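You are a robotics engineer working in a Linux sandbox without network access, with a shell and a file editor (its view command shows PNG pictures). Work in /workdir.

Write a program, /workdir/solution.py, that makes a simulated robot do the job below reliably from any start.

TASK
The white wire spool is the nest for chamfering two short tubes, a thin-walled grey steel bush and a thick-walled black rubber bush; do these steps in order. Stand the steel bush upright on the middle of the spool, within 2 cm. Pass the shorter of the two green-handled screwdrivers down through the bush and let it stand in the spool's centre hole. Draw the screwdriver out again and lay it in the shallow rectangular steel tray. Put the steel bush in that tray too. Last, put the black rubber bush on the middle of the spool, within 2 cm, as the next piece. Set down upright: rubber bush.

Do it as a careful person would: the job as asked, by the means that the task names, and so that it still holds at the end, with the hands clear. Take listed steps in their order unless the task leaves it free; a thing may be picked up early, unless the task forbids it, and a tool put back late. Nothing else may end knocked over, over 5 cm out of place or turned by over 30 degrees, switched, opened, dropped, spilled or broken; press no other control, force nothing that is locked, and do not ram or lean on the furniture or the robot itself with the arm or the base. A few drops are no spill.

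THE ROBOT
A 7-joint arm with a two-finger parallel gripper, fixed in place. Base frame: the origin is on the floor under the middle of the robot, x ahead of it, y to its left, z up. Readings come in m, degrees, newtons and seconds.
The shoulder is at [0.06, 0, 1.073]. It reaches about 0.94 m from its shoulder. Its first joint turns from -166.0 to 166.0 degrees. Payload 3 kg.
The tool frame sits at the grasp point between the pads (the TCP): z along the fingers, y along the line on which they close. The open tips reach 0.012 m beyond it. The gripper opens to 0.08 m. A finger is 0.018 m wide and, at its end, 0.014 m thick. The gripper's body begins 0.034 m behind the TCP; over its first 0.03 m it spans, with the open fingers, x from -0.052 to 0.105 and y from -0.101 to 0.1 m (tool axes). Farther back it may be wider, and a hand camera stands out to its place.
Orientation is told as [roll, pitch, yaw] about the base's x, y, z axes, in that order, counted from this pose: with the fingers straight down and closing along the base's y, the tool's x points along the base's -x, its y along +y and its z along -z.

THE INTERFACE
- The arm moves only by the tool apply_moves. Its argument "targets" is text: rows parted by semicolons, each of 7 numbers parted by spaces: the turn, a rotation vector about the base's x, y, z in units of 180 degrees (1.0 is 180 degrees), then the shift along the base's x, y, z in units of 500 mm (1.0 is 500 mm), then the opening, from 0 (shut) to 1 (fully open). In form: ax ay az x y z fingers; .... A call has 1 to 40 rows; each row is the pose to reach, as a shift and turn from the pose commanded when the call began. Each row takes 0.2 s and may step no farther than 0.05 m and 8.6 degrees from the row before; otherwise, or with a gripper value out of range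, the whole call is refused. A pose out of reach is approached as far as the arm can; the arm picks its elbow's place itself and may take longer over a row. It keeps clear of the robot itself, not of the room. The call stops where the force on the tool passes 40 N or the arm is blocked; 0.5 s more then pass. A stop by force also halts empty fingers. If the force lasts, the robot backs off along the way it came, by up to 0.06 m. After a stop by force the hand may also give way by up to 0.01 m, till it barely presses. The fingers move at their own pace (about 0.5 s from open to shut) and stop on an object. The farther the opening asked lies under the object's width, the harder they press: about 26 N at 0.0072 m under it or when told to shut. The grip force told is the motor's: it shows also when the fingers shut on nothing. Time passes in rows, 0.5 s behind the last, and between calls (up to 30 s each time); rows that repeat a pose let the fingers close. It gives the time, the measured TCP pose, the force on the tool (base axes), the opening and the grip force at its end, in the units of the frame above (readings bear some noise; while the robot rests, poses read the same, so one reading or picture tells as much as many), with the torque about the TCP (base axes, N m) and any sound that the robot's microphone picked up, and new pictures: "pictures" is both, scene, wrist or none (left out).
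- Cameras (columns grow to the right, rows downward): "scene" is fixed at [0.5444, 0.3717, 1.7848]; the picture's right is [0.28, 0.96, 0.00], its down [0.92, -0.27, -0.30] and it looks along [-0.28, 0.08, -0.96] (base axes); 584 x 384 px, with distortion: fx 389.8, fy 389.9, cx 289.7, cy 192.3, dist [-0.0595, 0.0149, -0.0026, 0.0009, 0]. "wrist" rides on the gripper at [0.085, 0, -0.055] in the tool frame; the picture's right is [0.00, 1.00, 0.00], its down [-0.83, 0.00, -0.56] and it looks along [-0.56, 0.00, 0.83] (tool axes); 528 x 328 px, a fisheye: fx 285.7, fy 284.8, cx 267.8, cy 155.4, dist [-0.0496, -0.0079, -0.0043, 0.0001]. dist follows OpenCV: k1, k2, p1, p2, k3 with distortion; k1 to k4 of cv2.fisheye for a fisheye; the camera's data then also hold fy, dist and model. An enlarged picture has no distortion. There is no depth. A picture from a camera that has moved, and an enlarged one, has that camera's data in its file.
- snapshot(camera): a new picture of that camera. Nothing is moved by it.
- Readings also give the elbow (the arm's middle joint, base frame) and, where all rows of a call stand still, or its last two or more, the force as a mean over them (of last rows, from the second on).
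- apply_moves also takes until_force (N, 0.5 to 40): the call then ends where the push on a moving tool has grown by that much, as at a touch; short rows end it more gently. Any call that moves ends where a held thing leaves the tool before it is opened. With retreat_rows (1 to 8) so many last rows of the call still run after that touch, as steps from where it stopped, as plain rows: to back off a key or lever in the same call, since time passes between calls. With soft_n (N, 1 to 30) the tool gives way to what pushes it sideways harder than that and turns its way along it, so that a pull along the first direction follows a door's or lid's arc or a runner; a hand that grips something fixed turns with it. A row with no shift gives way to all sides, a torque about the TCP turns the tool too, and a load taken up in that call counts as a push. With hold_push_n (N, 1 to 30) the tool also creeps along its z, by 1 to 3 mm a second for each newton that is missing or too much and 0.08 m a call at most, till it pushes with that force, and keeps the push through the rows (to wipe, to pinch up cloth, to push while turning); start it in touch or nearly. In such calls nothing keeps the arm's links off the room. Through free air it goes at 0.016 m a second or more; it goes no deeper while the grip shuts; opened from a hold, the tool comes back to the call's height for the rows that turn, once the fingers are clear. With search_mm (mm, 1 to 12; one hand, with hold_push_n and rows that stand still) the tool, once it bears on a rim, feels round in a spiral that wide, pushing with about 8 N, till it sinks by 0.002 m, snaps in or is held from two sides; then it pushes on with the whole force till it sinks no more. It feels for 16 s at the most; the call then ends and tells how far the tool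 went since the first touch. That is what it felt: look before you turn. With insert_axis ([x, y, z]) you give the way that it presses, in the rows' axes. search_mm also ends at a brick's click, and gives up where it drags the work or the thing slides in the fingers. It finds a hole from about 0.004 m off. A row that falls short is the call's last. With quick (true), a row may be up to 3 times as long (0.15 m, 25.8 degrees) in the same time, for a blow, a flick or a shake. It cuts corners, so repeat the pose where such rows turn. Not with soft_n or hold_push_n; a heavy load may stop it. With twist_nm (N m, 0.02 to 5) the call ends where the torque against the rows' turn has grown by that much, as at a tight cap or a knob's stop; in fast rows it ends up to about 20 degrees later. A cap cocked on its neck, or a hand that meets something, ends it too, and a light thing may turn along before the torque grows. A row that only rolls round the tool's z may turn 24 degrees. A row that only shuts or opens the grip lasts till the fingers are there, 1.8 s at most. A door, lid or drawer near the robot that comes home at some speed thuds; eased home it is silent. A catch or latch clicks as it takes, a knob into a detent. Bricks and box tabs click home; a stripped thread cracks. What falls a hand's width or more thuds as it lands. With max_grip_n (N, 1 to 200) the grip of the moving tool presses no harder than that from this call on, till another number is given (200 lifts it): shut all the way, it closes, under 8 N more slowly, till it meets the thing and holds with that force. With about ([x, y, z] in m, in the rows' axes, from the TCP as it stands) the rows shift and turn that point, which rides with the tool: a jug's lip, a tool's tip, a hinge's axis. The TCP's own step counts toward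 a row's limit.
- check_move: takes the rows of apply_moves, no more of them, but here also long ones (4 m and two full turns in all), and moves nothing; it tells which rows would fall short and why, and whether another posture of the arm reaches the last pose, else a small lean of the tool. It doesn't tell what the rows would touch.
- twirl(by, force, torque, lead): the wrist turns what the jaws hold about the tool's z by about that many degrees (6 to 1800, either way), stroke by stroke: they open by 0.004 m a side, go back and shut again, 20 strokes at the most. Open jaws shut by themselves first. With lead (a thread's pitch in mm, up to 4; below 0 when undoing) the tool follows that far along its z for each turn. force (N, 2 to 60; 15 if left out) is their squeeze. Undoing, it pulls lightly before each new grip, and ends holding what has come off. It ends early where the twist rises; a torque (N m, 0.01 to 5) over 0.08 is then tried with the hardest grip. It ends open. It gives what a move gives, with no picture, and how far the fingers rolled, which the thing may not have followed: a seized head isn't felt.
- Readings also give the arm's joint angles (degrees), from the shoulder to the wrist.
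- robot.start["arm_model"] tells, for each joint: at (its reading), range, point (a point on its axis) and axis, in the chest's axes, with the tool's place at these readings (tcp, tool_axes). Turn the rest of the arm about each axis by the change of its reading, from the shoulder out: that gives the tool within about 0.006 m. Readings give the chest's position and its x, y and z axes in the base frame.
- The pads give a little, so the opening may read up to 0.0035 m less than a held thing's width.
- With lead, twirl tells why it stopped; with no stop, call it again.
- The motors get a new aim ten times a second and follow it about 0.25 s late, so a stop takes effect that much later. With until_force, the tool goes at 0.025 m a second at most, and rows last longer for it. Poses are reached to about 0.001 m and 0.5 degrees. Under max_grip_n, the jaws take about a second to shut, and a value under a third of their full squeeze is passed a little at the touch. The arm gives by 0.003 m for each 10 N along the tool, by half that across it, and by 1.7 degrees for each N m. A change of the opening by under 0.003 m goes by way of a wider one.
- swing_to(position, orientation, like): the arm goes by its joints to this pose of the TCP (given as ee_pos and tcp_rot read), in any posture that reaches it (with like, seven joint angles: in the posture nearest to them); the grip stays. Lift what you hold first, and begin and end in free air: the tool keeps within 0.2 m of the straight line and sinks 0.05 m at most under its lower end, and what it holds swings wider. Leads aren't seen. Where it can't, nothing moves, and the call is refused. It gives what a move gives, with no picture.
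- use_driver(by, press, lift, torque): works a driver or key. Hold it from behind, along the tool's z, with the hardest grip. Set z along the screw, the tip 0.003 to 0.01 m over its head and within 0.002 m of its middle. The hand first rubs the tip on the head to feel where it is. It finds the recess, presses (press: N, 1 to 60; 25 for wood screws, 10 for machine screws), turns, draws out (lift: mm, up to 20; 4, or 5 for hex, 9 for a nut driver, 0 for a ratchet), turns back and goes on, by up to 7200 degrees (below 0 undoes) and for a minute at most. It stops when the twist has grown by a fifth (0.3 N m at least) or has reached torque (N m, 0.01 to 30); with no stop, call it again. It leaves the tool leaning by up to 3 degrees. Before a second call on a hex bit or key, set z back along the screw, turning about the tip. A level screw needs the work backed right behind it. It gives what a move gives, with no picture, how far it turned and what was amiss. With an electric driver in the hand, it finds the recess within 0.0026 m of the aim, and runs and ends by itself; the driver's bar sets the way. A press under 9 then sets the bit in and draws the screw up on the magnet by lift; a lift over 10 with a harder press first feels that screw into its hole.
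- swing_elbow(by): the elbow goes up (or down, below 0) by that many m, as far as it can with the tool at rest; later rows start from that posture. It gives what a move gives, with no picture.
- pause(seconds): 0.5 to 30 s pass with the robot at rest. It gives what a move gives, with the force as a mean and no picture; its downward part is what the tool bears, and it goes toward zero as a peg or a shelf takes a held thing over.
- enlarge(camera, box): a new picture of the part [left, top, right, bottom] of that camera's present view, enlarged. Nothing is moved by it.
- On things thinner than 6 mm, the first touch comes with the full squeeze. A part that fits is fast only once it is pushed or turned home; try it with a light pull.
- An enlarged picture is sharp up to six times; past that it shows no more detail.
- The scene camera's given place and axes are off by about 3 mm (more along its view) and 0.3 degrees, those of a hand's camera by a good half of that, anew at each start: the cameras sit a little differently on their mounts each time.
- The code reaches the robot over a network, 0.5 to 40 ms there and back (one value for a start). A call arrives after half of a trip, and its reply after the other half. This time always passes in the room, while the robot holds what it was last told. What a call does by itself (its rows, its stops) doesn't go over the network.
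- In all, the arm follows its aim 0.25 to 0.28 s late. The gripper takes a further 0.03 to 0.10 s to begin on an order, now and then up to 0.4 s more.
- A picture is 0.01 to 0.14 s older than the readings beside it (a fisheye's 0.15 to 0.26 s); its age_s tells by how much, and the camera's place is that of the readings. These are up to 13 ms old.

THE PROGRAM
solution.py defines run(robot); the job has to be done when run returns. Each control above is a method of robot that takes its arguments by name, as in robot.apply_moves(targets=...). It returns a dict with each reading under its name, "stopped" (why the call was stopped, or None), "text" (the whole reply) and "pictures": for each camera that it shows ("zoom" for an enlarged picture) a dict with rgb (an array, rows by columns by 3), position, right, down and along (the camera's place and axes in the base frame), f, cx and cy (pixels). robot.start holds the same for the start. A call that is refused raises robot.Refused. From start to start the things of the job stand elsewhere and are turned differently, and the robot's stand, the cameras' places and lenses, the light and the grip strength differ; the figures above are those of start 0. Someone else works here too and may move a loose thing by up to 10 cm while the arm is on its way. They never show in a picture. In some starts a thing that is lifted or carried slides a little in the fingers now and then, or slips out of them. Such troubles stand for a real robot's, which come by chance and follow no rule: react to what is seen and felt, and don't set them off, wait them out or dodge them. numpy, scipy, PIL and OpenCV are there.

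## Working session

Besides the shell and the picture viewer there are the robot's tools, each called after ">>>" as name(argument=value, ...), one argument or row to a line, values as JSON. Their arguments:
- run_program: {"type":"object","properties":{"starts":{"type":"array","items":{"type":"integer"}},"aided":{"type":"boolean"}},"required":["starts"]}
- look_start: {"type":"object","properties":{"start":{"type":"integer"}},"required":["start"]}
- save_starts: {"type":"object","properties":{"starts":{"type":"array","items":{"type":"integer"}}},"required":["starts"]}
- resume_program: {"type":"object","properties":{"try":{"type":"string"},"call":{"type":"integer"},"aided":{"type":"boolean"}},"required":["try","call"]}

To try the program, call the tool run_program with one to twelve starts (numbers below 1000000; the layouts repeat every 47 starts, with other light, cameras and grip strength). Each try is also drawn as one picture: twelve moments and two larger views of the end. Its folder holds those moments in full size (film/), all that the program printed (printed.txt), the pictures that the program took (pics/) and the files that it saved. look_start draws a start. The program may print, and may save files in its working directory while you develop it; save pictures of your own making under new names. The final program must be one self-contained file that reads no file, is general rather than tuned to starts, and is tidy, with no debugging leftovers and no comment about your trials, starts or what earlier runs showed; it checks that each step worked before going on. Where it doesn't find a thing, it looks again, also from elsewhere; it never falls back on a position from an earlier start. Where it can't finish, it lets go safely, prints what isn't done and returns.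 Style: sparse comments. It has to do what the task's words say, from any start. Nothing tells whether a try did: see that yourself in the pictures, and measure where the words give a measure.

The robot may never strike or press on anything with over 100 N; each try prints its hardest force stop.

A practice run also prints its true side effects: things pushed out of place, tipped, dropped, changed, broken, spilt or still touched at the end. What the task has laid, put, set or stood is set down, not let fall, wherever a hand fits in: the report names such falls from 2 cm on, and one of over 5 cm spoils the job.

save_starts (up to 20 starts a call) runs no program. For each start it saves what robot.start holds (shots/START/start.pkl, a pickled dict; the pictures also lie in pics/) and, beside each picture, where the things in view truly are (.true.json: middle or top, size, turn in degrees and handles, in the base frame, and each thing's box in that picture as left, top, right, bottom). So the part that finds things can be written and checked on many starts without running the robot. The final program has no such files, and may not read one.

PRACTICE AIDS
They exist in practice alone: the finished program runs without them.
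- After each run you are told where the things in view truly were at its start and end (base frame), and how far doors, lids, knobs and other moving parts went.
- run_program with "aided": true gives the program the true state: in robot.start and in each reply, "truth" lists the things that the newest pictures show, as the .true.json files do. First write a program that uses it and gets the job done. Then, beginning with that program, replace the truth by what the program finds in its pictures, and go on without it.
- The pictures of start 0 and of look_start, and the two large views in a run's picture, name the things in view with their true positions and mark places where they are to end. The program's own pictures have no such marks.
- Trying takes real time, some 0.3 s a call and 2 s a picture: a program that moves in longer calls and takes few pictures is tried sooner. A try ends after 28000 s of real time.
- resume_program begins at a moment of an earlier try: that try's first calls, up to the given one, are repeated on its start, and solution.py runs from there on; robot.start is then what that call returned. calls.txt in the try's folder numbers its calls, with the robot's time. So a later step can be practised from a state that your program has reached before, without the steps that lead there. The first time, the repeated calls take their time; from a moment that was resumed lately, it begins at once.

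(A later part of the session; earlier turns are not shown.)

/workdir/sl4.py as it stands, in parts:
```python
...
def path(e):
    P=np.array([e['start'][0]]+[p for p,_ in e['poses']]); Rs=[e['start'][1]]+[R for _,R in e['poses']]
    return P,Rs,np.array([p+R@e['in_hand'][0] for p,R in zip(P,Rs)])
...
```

View /workdir/pics/stood032.png

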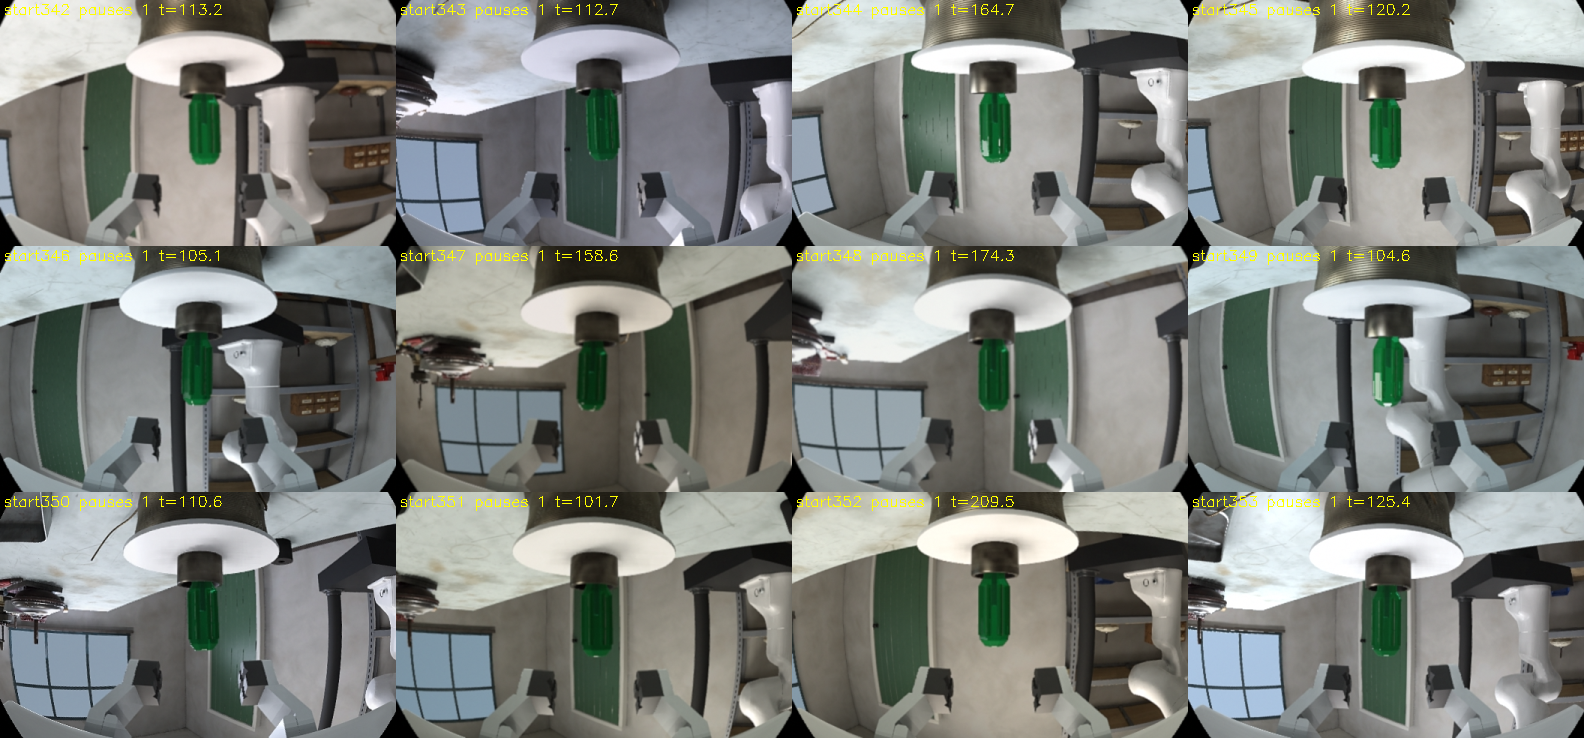

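View /workdir/pics/b.png

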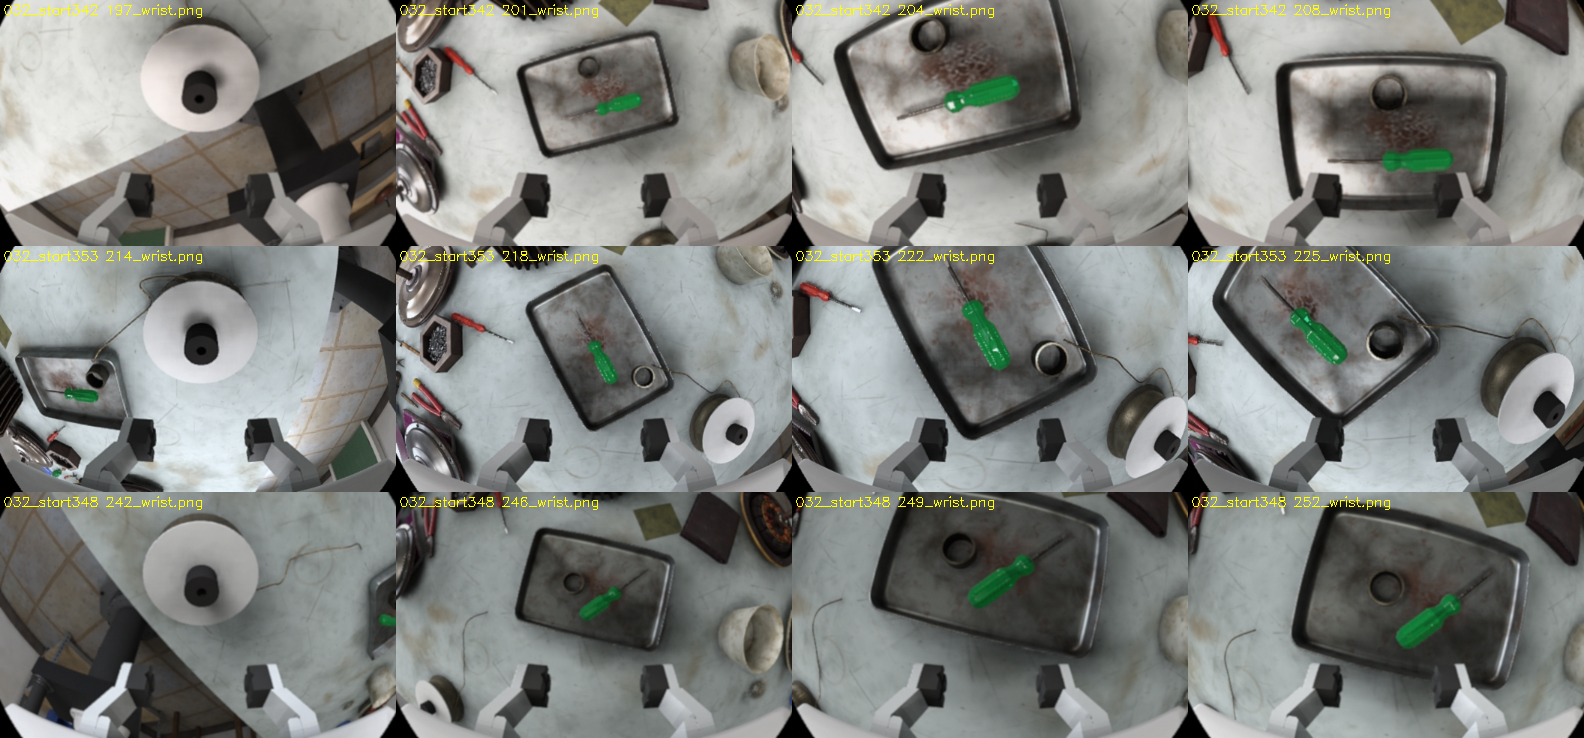

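View /workdir/runs/032_start353/film.png

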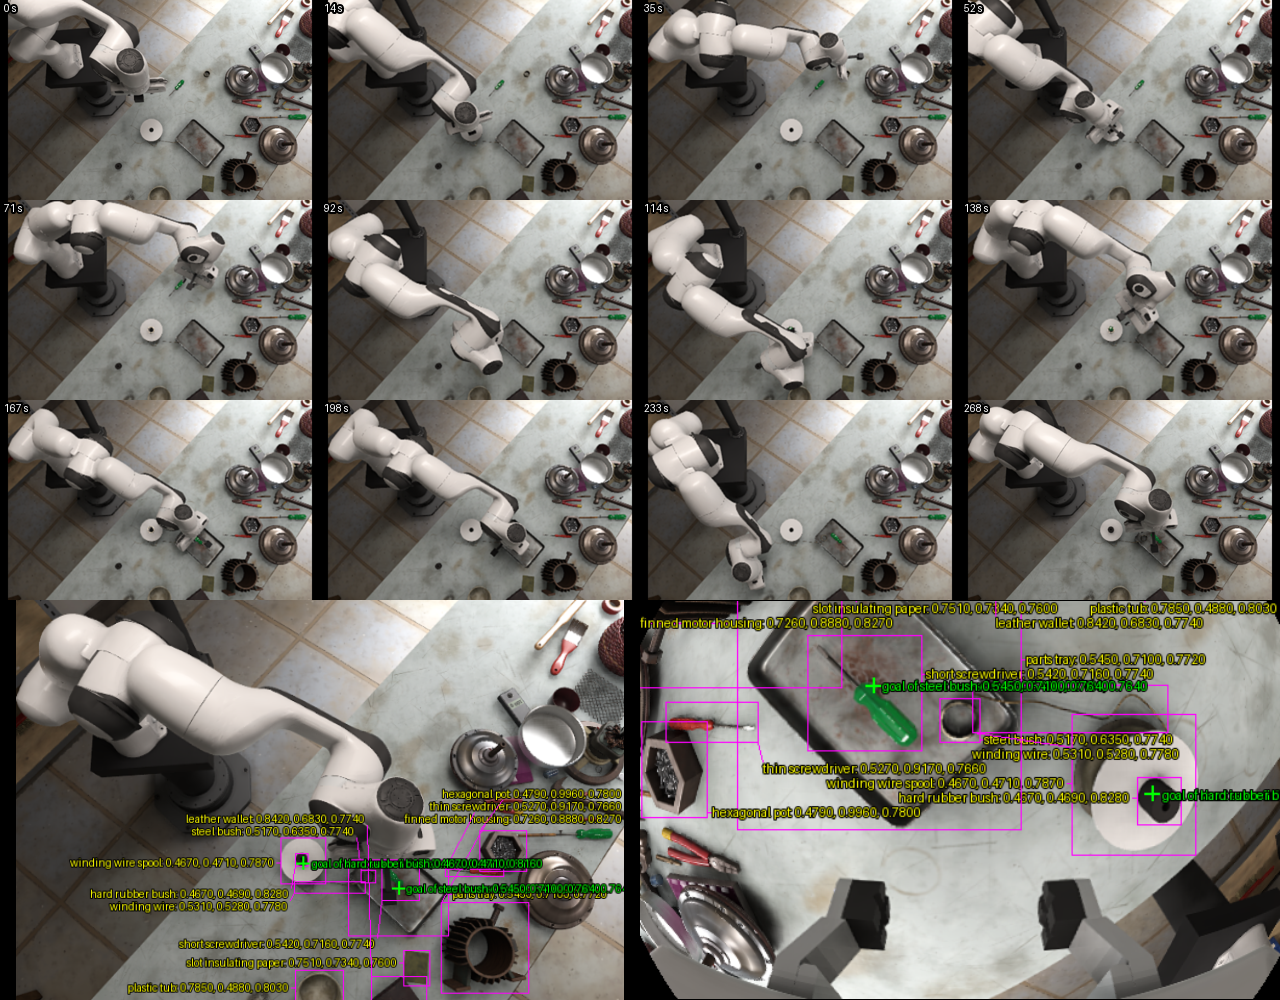

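>>> run_program(
  starts=[354,355,356,357,358,359,360,361,362,363,364,365],
)

```text
start 354: the program ran to its end; ended at 363 s after 261 calls; force stops 0; side effects: none; picture: runs/033_start354/film.png
truly, at the start (base frame, m): steel bush middle [0.222, 0.57, 0.77], turned -168.0 degrees; winding wire spool middle [0.379, 0.496, 0.789], turned 140.0 degrees; short screwdriver middle [0.313, 0.405, 0.77], turned -64.0 degrees; parts tray top [0.488, 0.61, 0.764], turned -51.0 degrees; hard rubber bush middle [0.438, 0.358, 0.773], turned 17.0 degrees; winding wire middle [0.383, 0.53, 0.764]
truly, at the end (base frame, m): steel bush middle [0.49, 0.555, 0.774], turned -141.0 degrees; winding wire spool middle [0.377, 0.496, 0.789], turned 139.0 degrees; short screwdriver middle [0.495, 0.609, 0.774], turned 155.0 degrees; parts tray top [0.488, 0.61, 0.764], turned -51.0 degrees; hard rubber bush middle [0.375, 0.497, 0.829], turned 31.0 degrees; parts tray middle [0.488, 0.61, 0.772], turned -51.0 degrees; winding wire middle [0.383, 0.53, 0.764]; plastic tub middle [0.75, 0.453, 0.803], turned 135.0 degrees; slot insulating paper middle [0.716, 0.699, 0.76], its own corners [[0.758, 0.72, 0.76], [0.685, 0.736, 0.76], [0.673, 0.677, 0.76], [0.746, 0.662, 0.76]], 100% lying open; finned motor housing middle [0.691, 0.853, 0.827], turned 135.0 degrees; leather wallet middle [0.806, 0.647, 0.774], turned 121.0 degrees; thin screwdriver middle [0.491, 0.882, 0.766], turned -98.0 degrees; hexagonal pot middle [0.444, 0.96, 0.78], turned 141.0 degrees
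truly, parts that move: combination pliers handle turns from 0 (shut) to 32 (open) degrees: 0 at the start, 0 to 0 on the way, 0 at the end
the hand met something above the short screwdriver; trying again
the hand met something above the short screwdriver; trying again

start 355: the program ran to its end; ended at 1875 s after 1392 calls; force stops 0; side effects: none; picture: runs/033_start355/film.png
truly, at the start (base frame, m): steel bush middle [0.205, 0.583, 0.77], turned 134.0 degrees; winding wire spool middle [0.293, 0.453, 0.787], turned -34.0 degrees; short screwdriver middle [0.09, 0.716, 0.77], turned -30.0 degrees; parts tray top [0.482, 0.647, 0.764], turned -4.0 degrees; hard rubber bush middle [0.637, 0.333, 0.773], turned -82.0 degrees; winding wire middle [0.188, 0.445, 0.76]
truly, at the end (base frame, m): steel bush middle [0.512, 0.341, 0.77], turned 48.0 degrees; winding wire spool middle [0.293, 0.453, 0.787], turned -34.0 degrees; short screwdriver middle [0.486, 0.651, 0.774], turned 21.0 degrees; parts tray top [0.482, 0.647, 0.764], turned -4.0 degrees; hard rubber bush middle [0.637, 0.333, 0.773], turned -82.0 degrees; plastic tub middle [0.714, 0.488, 0.803], turned 135.0 degrees; parts tray middle [0.482, 0.647, 0.772], turned -4.0 degrees; winding wire middle [0.188, 0.445, 0.76]; rewound fan stator middle [0.919, 0.354, 0.837], turned -155.0 degrees; oil can middle [0.916, 0.152, 0.853], turned 155.0 degrees
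truly, parts that move: tare key slides from 0 (shut) to 2 (open) mm: -0 at the start, -0 to -0 on the way, -0 at the end; combination pliers handle turns from 0 (shut) to 32 (open) degrees: 0 at the start, 0 to 0 on the way, 0 at the end
Not done: put the steel bush in the tray.
Not done: stand the rubber bush on the spool.

start 356: the program ran to its end; ended at 226 s after 179 calls; force stops 0; side effects: none; picture: runs/033_start356/film.png
truly, at the start (base frame, m): steel bush middle [0.417, 0.37, 0.77], turned -54.0 degrees; winding wire spool middle [0.485, 0.127, 0.787], turned -38.0 degrees; short screwdriver middle [0.45, 0.688, 0.77], turned 73.0 degrees; parts tray top [0.686, 0.116, 0.764], turned -69.0 degrees; hard rubber bush middle [0.565, -0.071, 0.773], turned -40.0 degrees; winding wire middle [0.38, 0.126, 0.759]
truly, at the end (base frame, m): steel bush middle [0.736, 0.092, 0.774], turned -137.0 degrees; winding wire spool middle [0.485, 0.127, 0.787], turned -38.0 degrees; short screwdriver middle [0.683, 0.112, 0.774], turned -95.0 degrees; parts tray top [0.686, 0.116, 0.764], turned -69.0 degrees; hard rubber bush middle [0.485, 0.127, 0.828], turned 7.0 degrees; parts tray middle [0.686, 0.116, 0.772], turned -69.0 degrees; plastic tub middle [0.8, -0.11, 0.803], turned 90.0 degrees; slot insulating paper middle [0.95, 0.088, 0.76], its own corners [[0.996, 0.073, 0.76], [0.955, 0.136, 0.76], [0.904, 0.103, 0.76], [0.945, 0.041, 0.76]], 100% lying open; leather wallet middle [0.978, -0.012, 0.774], turned 76.0 degrees; finned motor housing middle [1.042, 0.215, 0.827], turned 90.0 degrees; winding wire middle [0.38, 0.126, 0.759]; thin screwdriver middle [0.921, 0.376, 0.766], turned -143.0 degrees
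truly, parts that move: tare key slides from 0 (shut) to 2 (open) mm: -0 at the start, -0 to -0 on the way, -0 at the end; combination pliers handle turns from 0 (shut) to 32 (open) degrees: 0 at the start, 0 to 0 on the way, 0 at the end

start 357: the program ran to its end; ended at 228 s after 174 calls; force stops 0; side effects: none; picture: runs/033_start357/film.png
truly, at the start (base frame, m): steel bush middle [0.368, 0.583, 0.77], turned -115.0 degrees; winding wire spool middle [0.283, 0.423, 0.787], turned -139.0 degrees; short screwdriver middle [0.176, 0.547, 0.77], turned -27.0 degrees; parts tray top [0.517, 0.619, 0.764], turned 130.0 degrees; hard rubber bush middle [0.444, 0.328, 0.773], turned 123.0 degrees; winding wire middle [0.31, 0.533, 0.776]
truly, at the end (base frame, m): steel bush middle [0.51, 0.567, 0.774], turned 149.0 degrees; winding wire spool middle [0.283, 0.423, 0.787], turned -139.0 degrees; short screwdriver middle [0.517, 0.62, 0.774], turned -25.0 degrees; parts tray top [0.517, 0.619, 0.764], turned 130.0 degrees; hard rubber bush middle [0.283, 0.423, 0.828], turned 153.0 degrees; parts tray middle [0.517, 0.619, 0.772], turned 130.0 degrees; winding wire middle [0.31, 0.533, 0.776]; plastic tub middle [0.714, 0.488, 0.803], turned 135.0 degrees; slot insulating paper middle [0.68, 0.734, 0.76], its own corners [[0.723, 0.756, 0.76], [0.65, 0.771, 0.76], [0.637, 0.712, 0.76], [0.711, 0.697, 0.76]], 100% lying open; leather wallet middle [0.771, 0.683, 0.774], turned 121.0 degrees; finned motor housing middle [0.655, 0.888, 0.827], turned 135.0 degrees; thin screwdriver middle [0.456, 0.917, 0.766], turned -98.0 degrees
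truly, parts that move: combination pliers handle turns from 0 (shut) to 32 (open) degrees: 0 at the start, 0 to 0 on the way, 0 at the end

start 358: the program ran to its end; ended at 309 s after 228 calls; force stops 0; side effects: none; picture: runs/033_start358/film.png
truly, at the start (base frame, m): steel bush middle [0.184, 0.526, 0.77], turned 169.0 degrees; winding wire spool middle [0.382, 0.482, 0.787], turned -22.0 degrees; short screwdriver middle [-0.011, 0.783, 0.77], turned 78.0 degrees; parts tray top [0.538, 0.62, 0.764], turned 156.0 degrees; hard rubber bush middle [0.489, 0.314, 0.773], turned -131.0 degrees; winding wire middle [0.255, 0.549, 0.784]
truly, at the end (base frame, m): steel bush middle [0.555, 0.568, 0.774], turned 110.0 degrees; winding wire spool middle [0.382, 0.482, 0.787], turned -22.0 degrees; short screwdriver middle [0.57, 0.631, 0.774], turned 2.0 degrees; parts tray top [0.538, 0.62, 0.764], turned 156.0 degrees; hard rubber bush middle [0.382, 0.482, 0.828], turned -118.0 degrees; parts tray middle [0.538, 0.62, 0.772], turned 156.0 degrees; plastic tub middle [0.75, 0.453, 0.803], turned 135.0 degrees; slot insulating paper middle [0.716, 0.699, 0.76], its own corners [[0.758, 0.72, 0.76], [0.685, 0.736, 0.76], [0.673, 0.677, 0.76], [0.746, 0.662, 0.76]], 100% lying open; leather wallet middle [0.806, 0.647, 0.774], turned 121.0 degrees; finned motor housing middle [0.691, 0.853, 0.827], turned 135.0 degrees; winding wire middle [0.255, 0.549, 0.784]; thin screwdriver middle [0.491, 0.882, 0.766], turned -98.0 degrees
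truly, parts that move: tare key slides from 0 (shut) to 2 (open) mm: -0 at the start, -0 to -0 on the way, -0 at the end; combination pliers handle turns from 0 (shut) to 32 (open) degrees: 0 at the start, 0 to 0 on the way, 0 at the end
the steel bush slipped out of the fingers; trying again

start 359: the program ran to its end; ended at 335 s after 219 calls; force stops 0; side effects: none; picture: runs/033_start359/film.png
truly, at the start (base frame, m): steel bush middle [0.127, 0.54, 0.77], turned 161.0 degrees; winding wire spool middle [0.256, 0.475, 0.787], turned -90.0 degrees; short screwdriver middle [0.239, 0.679, 0.77], turned -135.0 degrees; parts tray top [0.547, 0.619, 0.764], turned -67.0 degrees; hard rubber bush middle [0.506, 0.253, 0.773], turned -114.0 degrees
truly, at the end (base frame, m): steel bush middle [0.601, 0.604, 0.774], turned 3.0 degrees; winding wire spool middle [0.256, 0.475, 0.787], turned -90.0 degrees; short screwdriver middle [0.547, 0.621, 0.774], turned 114.0 degrees; parts tray top [0.547, 0.619, 0.764], turned -67.0 degrees; hard rubber bush middle [0.256, 0.474, 0.828], turned -85.0 degrees; parts tray middle [0.547, 0.619, 0.772], turned -67.0 degrees; plastic tub middle [0.75, 0.453, 0.803], turned 135.0 degrees; slot insulating paper middle [0.716, 0.699, 0.76], its own corners [[0.758, 0.72, 0.76], [0.685, 0.736, 0.76], [0.673, 0.677, 0.76], [0.746, 0.662, 0.76]], 100% lying open; leather wallet middle [0.806, 0.647, 0.774], turned 121.0 degrees; finned motor housing middle [0.691, 0.853, 0.827], turned 135.0 degrees; winding wire middle [0.271, 0.615, 0.773]; thin screwdriver middle [0.491, 0.882, 0.766], turned -98.0 degrees; burnt fan stator middle [0.976, 0.594, 0.837], turned 155.0 degrees
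truly, parts that move: combination pliers handle turns from 0 (shut) to 32 (open) degrees: 0 at the start, 0 to 0 on the way, 0 at the end; tare key slides from 0 (shut) to 2 (open) mm: -0 at the start, -0 to -0 on the way, -0 at the end

start 360: the program ran to its end; ended at 248 s after 176 calls; force stops 0; side effects: none; picture: runs/033_start360/film.png
truly, at the start (base frame, m): steel bush middle [0.122, 0.781, 0.77], turned -16.0 degrees; winding wire spool middle [0.431, 0.437, 0.788], turned 170.0 degrees; short screwdriver middle [0.067, 0.612, 0.77], turned 171.0 degrees; parts tray top [0.403, 0.7, 0.764], turned -45.0 degrees; hard rubber bush middle [0.591, 0.386, 0.773], turned 54.0 degrees
truly, at the end (base frame, m): steel bush middle [0.405, 0.645, 0.774], turned -134.0 degrees; winding wire spool middle [0.43, 0.437, 0.788], turned 170.0 degrees; short screwdriver middle [0.406, 0.697, 0.774], turned -20.0 degrees; parts tray top [0.403, 0.7, 0.764], turned -45.0 degrees; hard rubber bush middle [0.431, 0.437, 0.829], turned 69.0 degrees; parts tray middle [0.403, 0.7, 0.772], turned -45.0 degrees; winding wire middle [0.469, 0.495, 0.768]; slot insulating paper middle [0.68, 0.734, 0.76], its own corners [[0.723, 0.756, 0.76], [0.65, 0.771, 0.76], [0.637, 0.712, 0.76], [0.711, 0.697, 0.76]], 100% lying open; finned motor housing middle [0.655, 0.888, 0.827], turned 135.0 degrees; thin screwdriver middle [0.456, 0.917, 0.766], turned -98.0 degrees; plastic tub middle [0.714, 0.488, 0.803], turned 135.0 degrees; hexagonal pot middle [0.409, 0.996, 0.78], turned 141.0 degrees; leather wallet middle [0.771, 0.683, 0.774], turned 121.0 degrees; combination pliers handle middle [0.291, 1.009, 0.767], turned to 0.0 degrees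 (shut 0.0, open 32.0); grey fan top cover middle [0.167, 0.976, 0.833], turned 175.0 degrees; grey fan stator middle [0.167, 0.976, 0.853], turned 175.0 degrees
truly, parts that move: combination pliers handle turns from 0 (shut) to 32 (open) degrees: 0 at the start, 0 to 0 on the way, 0 at the end; tare key slides from 0 (shut) to 2 (open) mm: -0 at the start, -0 to -0 on the way, -0 at the end

start 361: the program ran to its end; ended at 264 s after 184 calls; force stops 0; side effects: none; picture: runs/033_start361/film.png
truly, at the start (base frame, m): steel bush middle [0.27, 0.709, 0.77], turned -131.0 degrees; winding wire spool middle [0.24, 0.485, 0.787], turned -169.0 degrees; short screwdriver middle [0.064, 0.645, 0.77], turned 154.0 degrees; parts tray top [0.486, 0.695, 0.764], turned 154.0 degrees; hard rubber bush middle [0.337, 0.364, 0.773], turned -103.0 degrees; winding wire middle [0.301, 0.567, 0.776]; parts tray middle [0.486, 0.695, 0.772], turned 154.0 degrees
truly, at the end (base frame, m): steel bush middle [0.505, 0.641, 0.774], turned 115.0 degrees; winding wire spool middle [0.24, 0.485, 0.787], turned -169.0 degrees; short screwdriver middle [0.485, 0.694, 0.774], turned 0.0 degrees; parts tray top [0.486, 0.695, 0.764], turned 154.0 degrees; hard rubber bush middle [0.241, 0.486, 0.828], turned -87.0 degrees; parts tray middle [0.486, 0.695, 0.772], turned 154.0 degrees; plastic tub middle [0.679, 0.523, 0.803], turned 135.0 degrees; slot insulating paper middle [0.645, 0.769, 0.76], its own corners [[0.688, 0.791, 0.76], [0.614, 0.806, 0.76], [0.602, 0.748, 0.76], [0.675, 0.732, 0.76]], 100% lying open; winding wire middle [0.301, 0.567, 0.776]; leather wallet middle [0.736, 0.718, 0.774], turned 121.0 degrees; finned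 motor housing middle [0.62, 0.924, 0.827], turned 135.0 degrees; thin screwdriver middle [0.421, 0.952, 0.766], turned -98.0 degrees; burnt fan stator middle [0.905, 0.665, 0.837], turned 155.0 degrees
truly, parts that move: combination pliers handle turns from 0 (shut) to 32 (open) degrees: 0 at the start, 0 to 0 on the way, 0 at the end

start 362: the program ran to its end; ended at 239 s after 186 calls; force stops 0; side effects: none; picture: runs/033_start362/film.png
truly, at the start (base frame, m): steel bush middle [0.211, 0.631, 0.77], turned 180.0 degrees; winding wire spool middle [0.132, 0.554, 0.787], turned 125.0 degrees; short screwdriver middle [0.012, 0.701, 0.77], turned 26.0 degrees; parts tray top [0.409, 0.684, 0.764], turned 157.0 degrees; hard rubber bush middle [0.448, 0.216, 0.773], turned 171.0 degrees; winding wire middle [0.23, 0.539, 0.778]
truly, at the end (base frame, m): steel bush middle [0.427, 0.634, 0.774], turned 82.0 degrees; winding wire spool middle [0.132, 0.554, 0.787], turned 125.0 degrees; short screwdriver middle [0.41, 0.683, 0.774], turned 2.0 degrees; parts tray top [0.409, 0.684, 0.764], turned 157.0 degrees; hard rubber bush middle [0.131, 0.555, 0.828], turned -108.0 degrees; parts tray middle [0.409, 0.684, 0.772], turned 157.0 degrees; winding wire middle [0.23, 0.539, 0.778]; thin screwdriver middle [0.491, 0.882, 0.766], turned -98.0 degrees; slot insulating paper middle [0.716, 0.699, 0.76], its own corners [[0.758, 0.72, 0.76], [0.685, 0.736, 0.76], [0.673, 0.677, 0.76], [0.746, 0.662, 0.76]], 100% lying open; finned motor housing middle [0.691, 0.853, 0.827], turned 135.0 degrees; hexagonal pot middle [0.444, 0.96, 0.78], turned 141.0 degrees; plastic tub middle [0.75, 0.453, 0.803], turned 135.0 degrees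; grey fan top cover middle [0.202, 0.94, 0.833], turned 175.0 degrees; combination pliers handle middle [0.327, 0.974, 0.767], turned to 0.0 degrees (shut 0.0, open 32.0); grey fan stator middle [0.202, 0.94, 0.853], turned 175.0 degrees; leather wallet middle [0.806, 0.647, 0.774], turned 121.0 degrees
truly, parts that move: combination pliers handle turns from 0 (shut) to 32 (open) degrees: 0 at the start, 0 to 0 on the way, 0 at the end; tare key slides from 0 (shut) to 2 (open) mm: -0 at the start, -0 to -0 on the way, -0 at the end

start 363: the program ran to its end; ended at 230 s after 172 calls; force stops 0; side effects: none; picture: runs/033_start363/film.png
truly, at the start (base frame, m): steel bush middle [0.351, 0.59, 0.77], turned 18.0 degrees; winding wire spool middle [0.214, 0.573, 0.787], turned -49.0 degrees; short screwdriver middle [0.263, 0.798, 0.77], turned 30.0 degrees; parts tray top [0.575, 0.596, 0.764], turned -126.0 degrees; hard rubber bush middle [0.678, 0.329, 0.773], turned 163.0 degrees; winding wire middle [0.11, 0.591, 0.76]
truly, at the end (base frame, m): steel bush middle [0.588, 0.544, 0.774], turned -91.0 degrees; winding wire spool middle [0.214, 0.573, 0.787], turned -49.0 degrees; short screwdriver middle [0.579, 0.593, 0.774], turned 29.0 degrees; parts tray top [0.575, 0.596, 0.764], turned -126.0 degrees; parts tray middle [0.575, 0.596, 0.772], turned -126.0 degrees; plastic tub middle [0.75, 0.523, 0.803], turned 135.0 degrees; slot insulating paper middle [0.716, 0.769, 0.76], its own corners [[0.758, 0.791, 0.76], [0.685, 0.806, 0.76], [0.673, 0.748, 0.76], [0.746, 0.732, 0.76]], 100% lying open; leather wallet middle [0.806, 0.718, 0.774], turned 121.0 degrees; finned motor housing middle [0.691, 0.924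, 0.827], turned 135.0 degrees
truly, parts that move: combination pliers handle turns from 0 (shut) to 32 (open) degrees: 0 at the start, 0 to 0 on the way, 0 at the end; tare key slides from 0 (shut) to 2 (open) mm: -0 at the start, -0 to -0 on the way, -0 at the end

start 364: the program ran to its end; ended at 246 s after 182 calls; force stops 0; side effects: none; picture: runs/033_start364/film.png
truly, at the start (base frame, m): steel bush middle [0.599, 0.406, 0.77], turned 69.0 degrees; winding wire spool middle [0.541, 0.222, 0.787], turned -1.0 degrees; short screwdriver middle [0.4, 0.576, 0.77], turned 90.0 degrees; parts tray top [0.725, 0.116, 0.764], turned 94.0 degrees; hard rubber bush middle [0.414, -0.004, 0.773], turned -118.0 degrees; winding wire middle [0.519, 0.296, 0.772]
truly, at the end (base frame, m): steel bush middle [0.774, 0.084, 0.774], turned -3.0 degrees; winding wire spool middle [0.541, 0.222, 0.787], turned -1.0 degrees; short screwdriver middle [0.711, 0.092, 0.774], turned -115.0 degrees; parts tray top [0.725, 0.116, 0.764], turned 94.0 degrees; hard rubber bush middle [0.541, 0.222, 0.828], turned -90.0 degrees; parts tray middle [0.725, 0.116, 0.772], turned 94.0 degrees; slot insulating paper middle [0.95, 0.038, 0.76], its own corners [[0.996, 0.023, 0.76], [0.955, 0.086, 0.76], [0.904, 0.053, 0.76], [0.945, -0.01, 0.76]], 100% lying open; finned motor housing middle [1.042, 0.165, 0.827], turned 90.0 degrees; plastic tub middle [0.8, -0.16, 0.803], turned 90.0 degrees; leather wallet middle [0.978, -0.062, 0.774], turned 76.0 degrees; thin screwdriver middle [0.921, 0.326, 0.766], turned -143.0 degrees; winding wire middle [0.519, 0.296, 0.772]; hexagonal pot middle [0.943, 0.415, 0.78], turned 96.0 degrees
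truly, parts that move: combination pliers handle turns from 0 (shut) to 32 (open) degrees: 0 at the start, 0 to 0 on the way, 0 at the end; tare key slides from 0 (shut) to 2 (open) mm: -0 at the start, -0 to -0 on the way, -0 at the end

start 365: the program ran to its end; ended at 302 s after 236 calls; force stops 0; side effects: none; picture: runs/033_start365/film.png
truly, at the start (base frame, m): steel bush middle [0.021, 0.639, 0.77], turned -60.0 degrees; winding wire spool middle [0.295, 0.506, 0.788], turned 103.0 degrees; short screwdriver middle [0.037, 0.699, 0.77], turned -35.0 degrees; parts tray top [0.465, 0.604, 0.764], turned 127.0 degrees; hard rubber bush middle [0.542, 0.266, 0.773], turned -158.0 degrees; winding wire middle [0.354, 0.514, 0.772]; parts tray middle [0.465, 0.604, 0.772], turned 127.0 degrees
truly, at the end (base frame, m): steel bush middle [0.511, 0.543, 0.774], turned -115.0 degrees; winding wire spool middle [0.295, 0.506, 0.788], turned 103.0 degrees; short screwdriver middle [0.464, 0.62, 0.774], turned 102.0 degrees; parts tray top [0.465, 0.604, 0.764], turned 127.0 degrees; hard rubber bush middle [0.294, 0.505, 0.829], turned -114.0 degrees; parts tray middle [0.465, 0.604, 0.772], turned 127.0 degrees; winding wire middle [0.355, 0.514, 0.772]; plastic tub middle [0.679, 0.523, 0.803], turned 135.0 degrees; slot insulating paper middle [0.645, 0.769, 0.76], its own corners [[0.688, 0.791, 0.76], [0.614, 0.806, 0.76], [0.602, 0.748, 0.76], [0.675, 0.732, 0.76]], 100% lying open; leather wallet middle [0.736, 0.718, 0.774], turned 121.0 degrees; finned motor housing middle [0.62, 0.924, 0.827], turned 135.0 degrees
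truly, parts that move: combination pliers handle turns from 0 (shut) to 32 (open) degrees: 0 at the start, 0 to 0 on the way, 0 at the end; tare key slides from 0 (shut) to 2 (open) mm: -0 at the start, -0 to -0 on the way, -0 at the end
the steel bush slipped out of the fingers; trying again
the short screwdriver slipped out of the fingers; trying again
```

View /workdir/runs/033_start355/film.png

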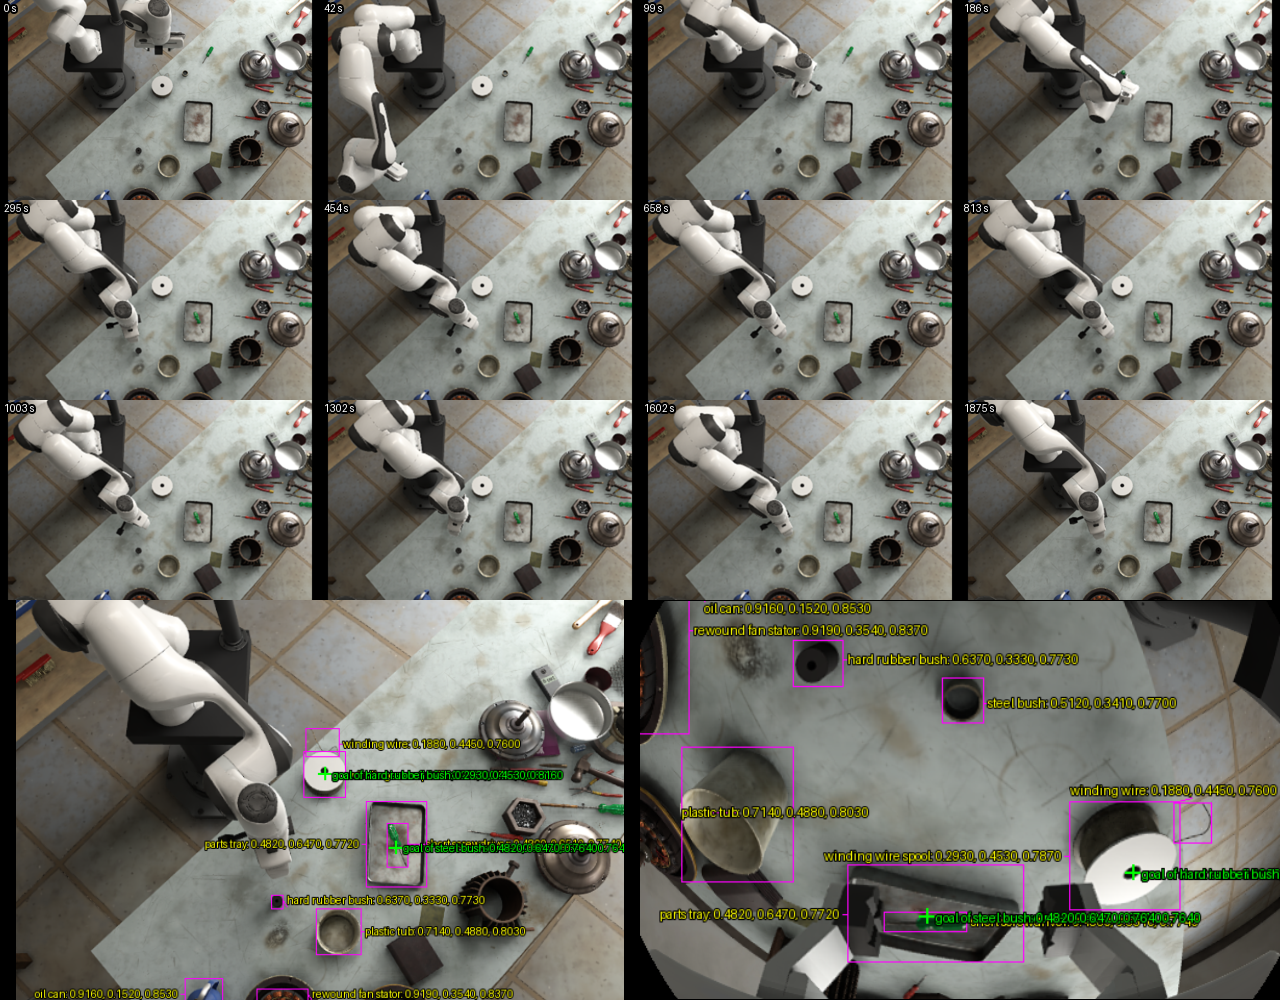

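```bash
cd /workdir && cat um.py; ls runs/033_start355/pics/*.png | wc -l; python - <<'E'
import glob,os
fs=sorted(glob.glob('/workdir/runs/033_start355/pics/*.png'),key=lambda f:int(os.path.basename(f).split('_')[0]))
print([os.path.basename(f)[:-4] for f in fs[:90]])
E
grep -n pause runs/033_start355/calls.txt
```

```text
import sys, glob, os, cv2, numpy as np
run=sys.argv[1]; lo=int(sys.argv[2]); hi=int(sys.argv[3])
fs=[f for f in sorted(glob.glob(f'runs/{run}/pics/*.png')) if lo<=int(os.path.basename(f)[:3])<=hi]
if len(sys.argv)>4: fs=[f for f in fs if sys.argv[4] in f]
W,H=396,246
ims=[]
for f in fs:
    im=cv2.imread(f); s=min(W/im.shape[1],H/im.shape[0]); im=cv2.resize(im,None,fx=s,fy=s,interpolation=cv2.INTER_AREA)
    t=np.zeros((H,W,3),np.uint8); t[:im.shape[0],:im.shape[1]]=im[:H,:W]
    cv2.putText(t,os.path.basename(f)[:-4],(3,14),0,0.5,(0,255,255),1); ims.append(t)
while len(ims)%4: ims.append(np.zeros((H,W,3),np.uint8))
cv2.imwrite('pics/a.png',np.vstack([np.hstack(ims[i:i+4]) for i in range(0,len(ims),4)]))
print(len(fs))
288
['000_scene', '000_wrist', '001_zoom', '002_zoom', '006_scene', '011_scene', '016_wrist', '020_wrist', '024_wrist', '027_wrist', '031_wrist', '034_wrist', '038_wrist', '041_wrist', '045_wrist', '048_wrist', '053_wrist', '058_wrist', '062_wrist', '063_zoom', '066_wrist', '077_wrist', '092_wrist', '093_zoom', '099_wrist', '102_wrist', '114_wrist', '122_wrist', '129_wrist', '133_wrist', '136_wrist', '140_wrist', '148_wrist', '151_wrist', '166_wrist', '169_wrist', '172_wrist', '173_zoom', '177_wrist', '188_wrist', '202_wrist', '203_zoom', '207_wrist', '208_zoom', '211_wrist', '220_wrist', '230_wrist', '231_zoom', '235_wrist', '236_zoom', '239_wrist', '252_wrist', '266_wrist', '267_zoom', '270_wrist', '271_zoom', '275_wrist', '286_wrist',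 '300_wrist', '301_zoom', '304_wrist', '305_zoom', '309_wrist', '320_wrist', '332_wrist', '333_zoom', '336_wrist', '337_zoom', '340_wrist', '351_wrist', '365_wrist', '366_zoom', '369_wrist', '370_zoom', '373_wrist', '385_wrist', '395_wrist', '396_zoom', '400_wrist', '401_zoom', '404_wrist', '413_wrist', '427_wrist', '428_zoom', '431_wrist', '432_zoom', '435_wrist', '444_wrist', '455_wrist', '456_zoom']
107:107 157.4 s pause
```

```bash
cd /workdir && python - <<'E'
import glob,os,cv2,numpy as np
fs=sorted(glob.glob('/workdir/runs/033_start355/pics/*.png'),key=lambda f:int(os.path.basename(f).split('_')[0]))
fs=[f for f in fs if 166<=int(os.path.basename(f).split('_')[0])<=275]
W,H=396,246; ims=[]
for f in fs:
    im=cv2.imread(f); s=min(W/im.shape[1],H/im.shape[0]); im=cv2.resize(im,None,fx=s,fy=s,interpolation=cv2.INTER_AREA)
    t=np.zeros((H,W,3),np.uint8); t[:im.shape[0],:im.shape[1]]=im[:H,:W]
    cv2.putText(t,os.path.basename(f)[:-4],(3,14),0,0.5,(0,255,255),1); ims.append(t)
while len(ims)%4: ims.append(np.zeros((H,W,3),np.uint8))
cv2.imwrite('pics/a.png',np.vstack([np.hstack(ims[i:i+4]) for i in range(0,len(ims),4)]))
E
ls runs/033_start355 runs/033_start355/pics | head -20
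```

```text
runs/033_start355:
calls.txt
film
film.png
pics
printed.txt
solution.py

runs/033_start355/pics:
000_scene.json
000_scene.png
000_wrist.json
000_wrist.png
001_zoom.json
001_zoom.png
002_zoom.json
002_zoom.png
006_scene.json
006_scene.png
011_scene.json
```

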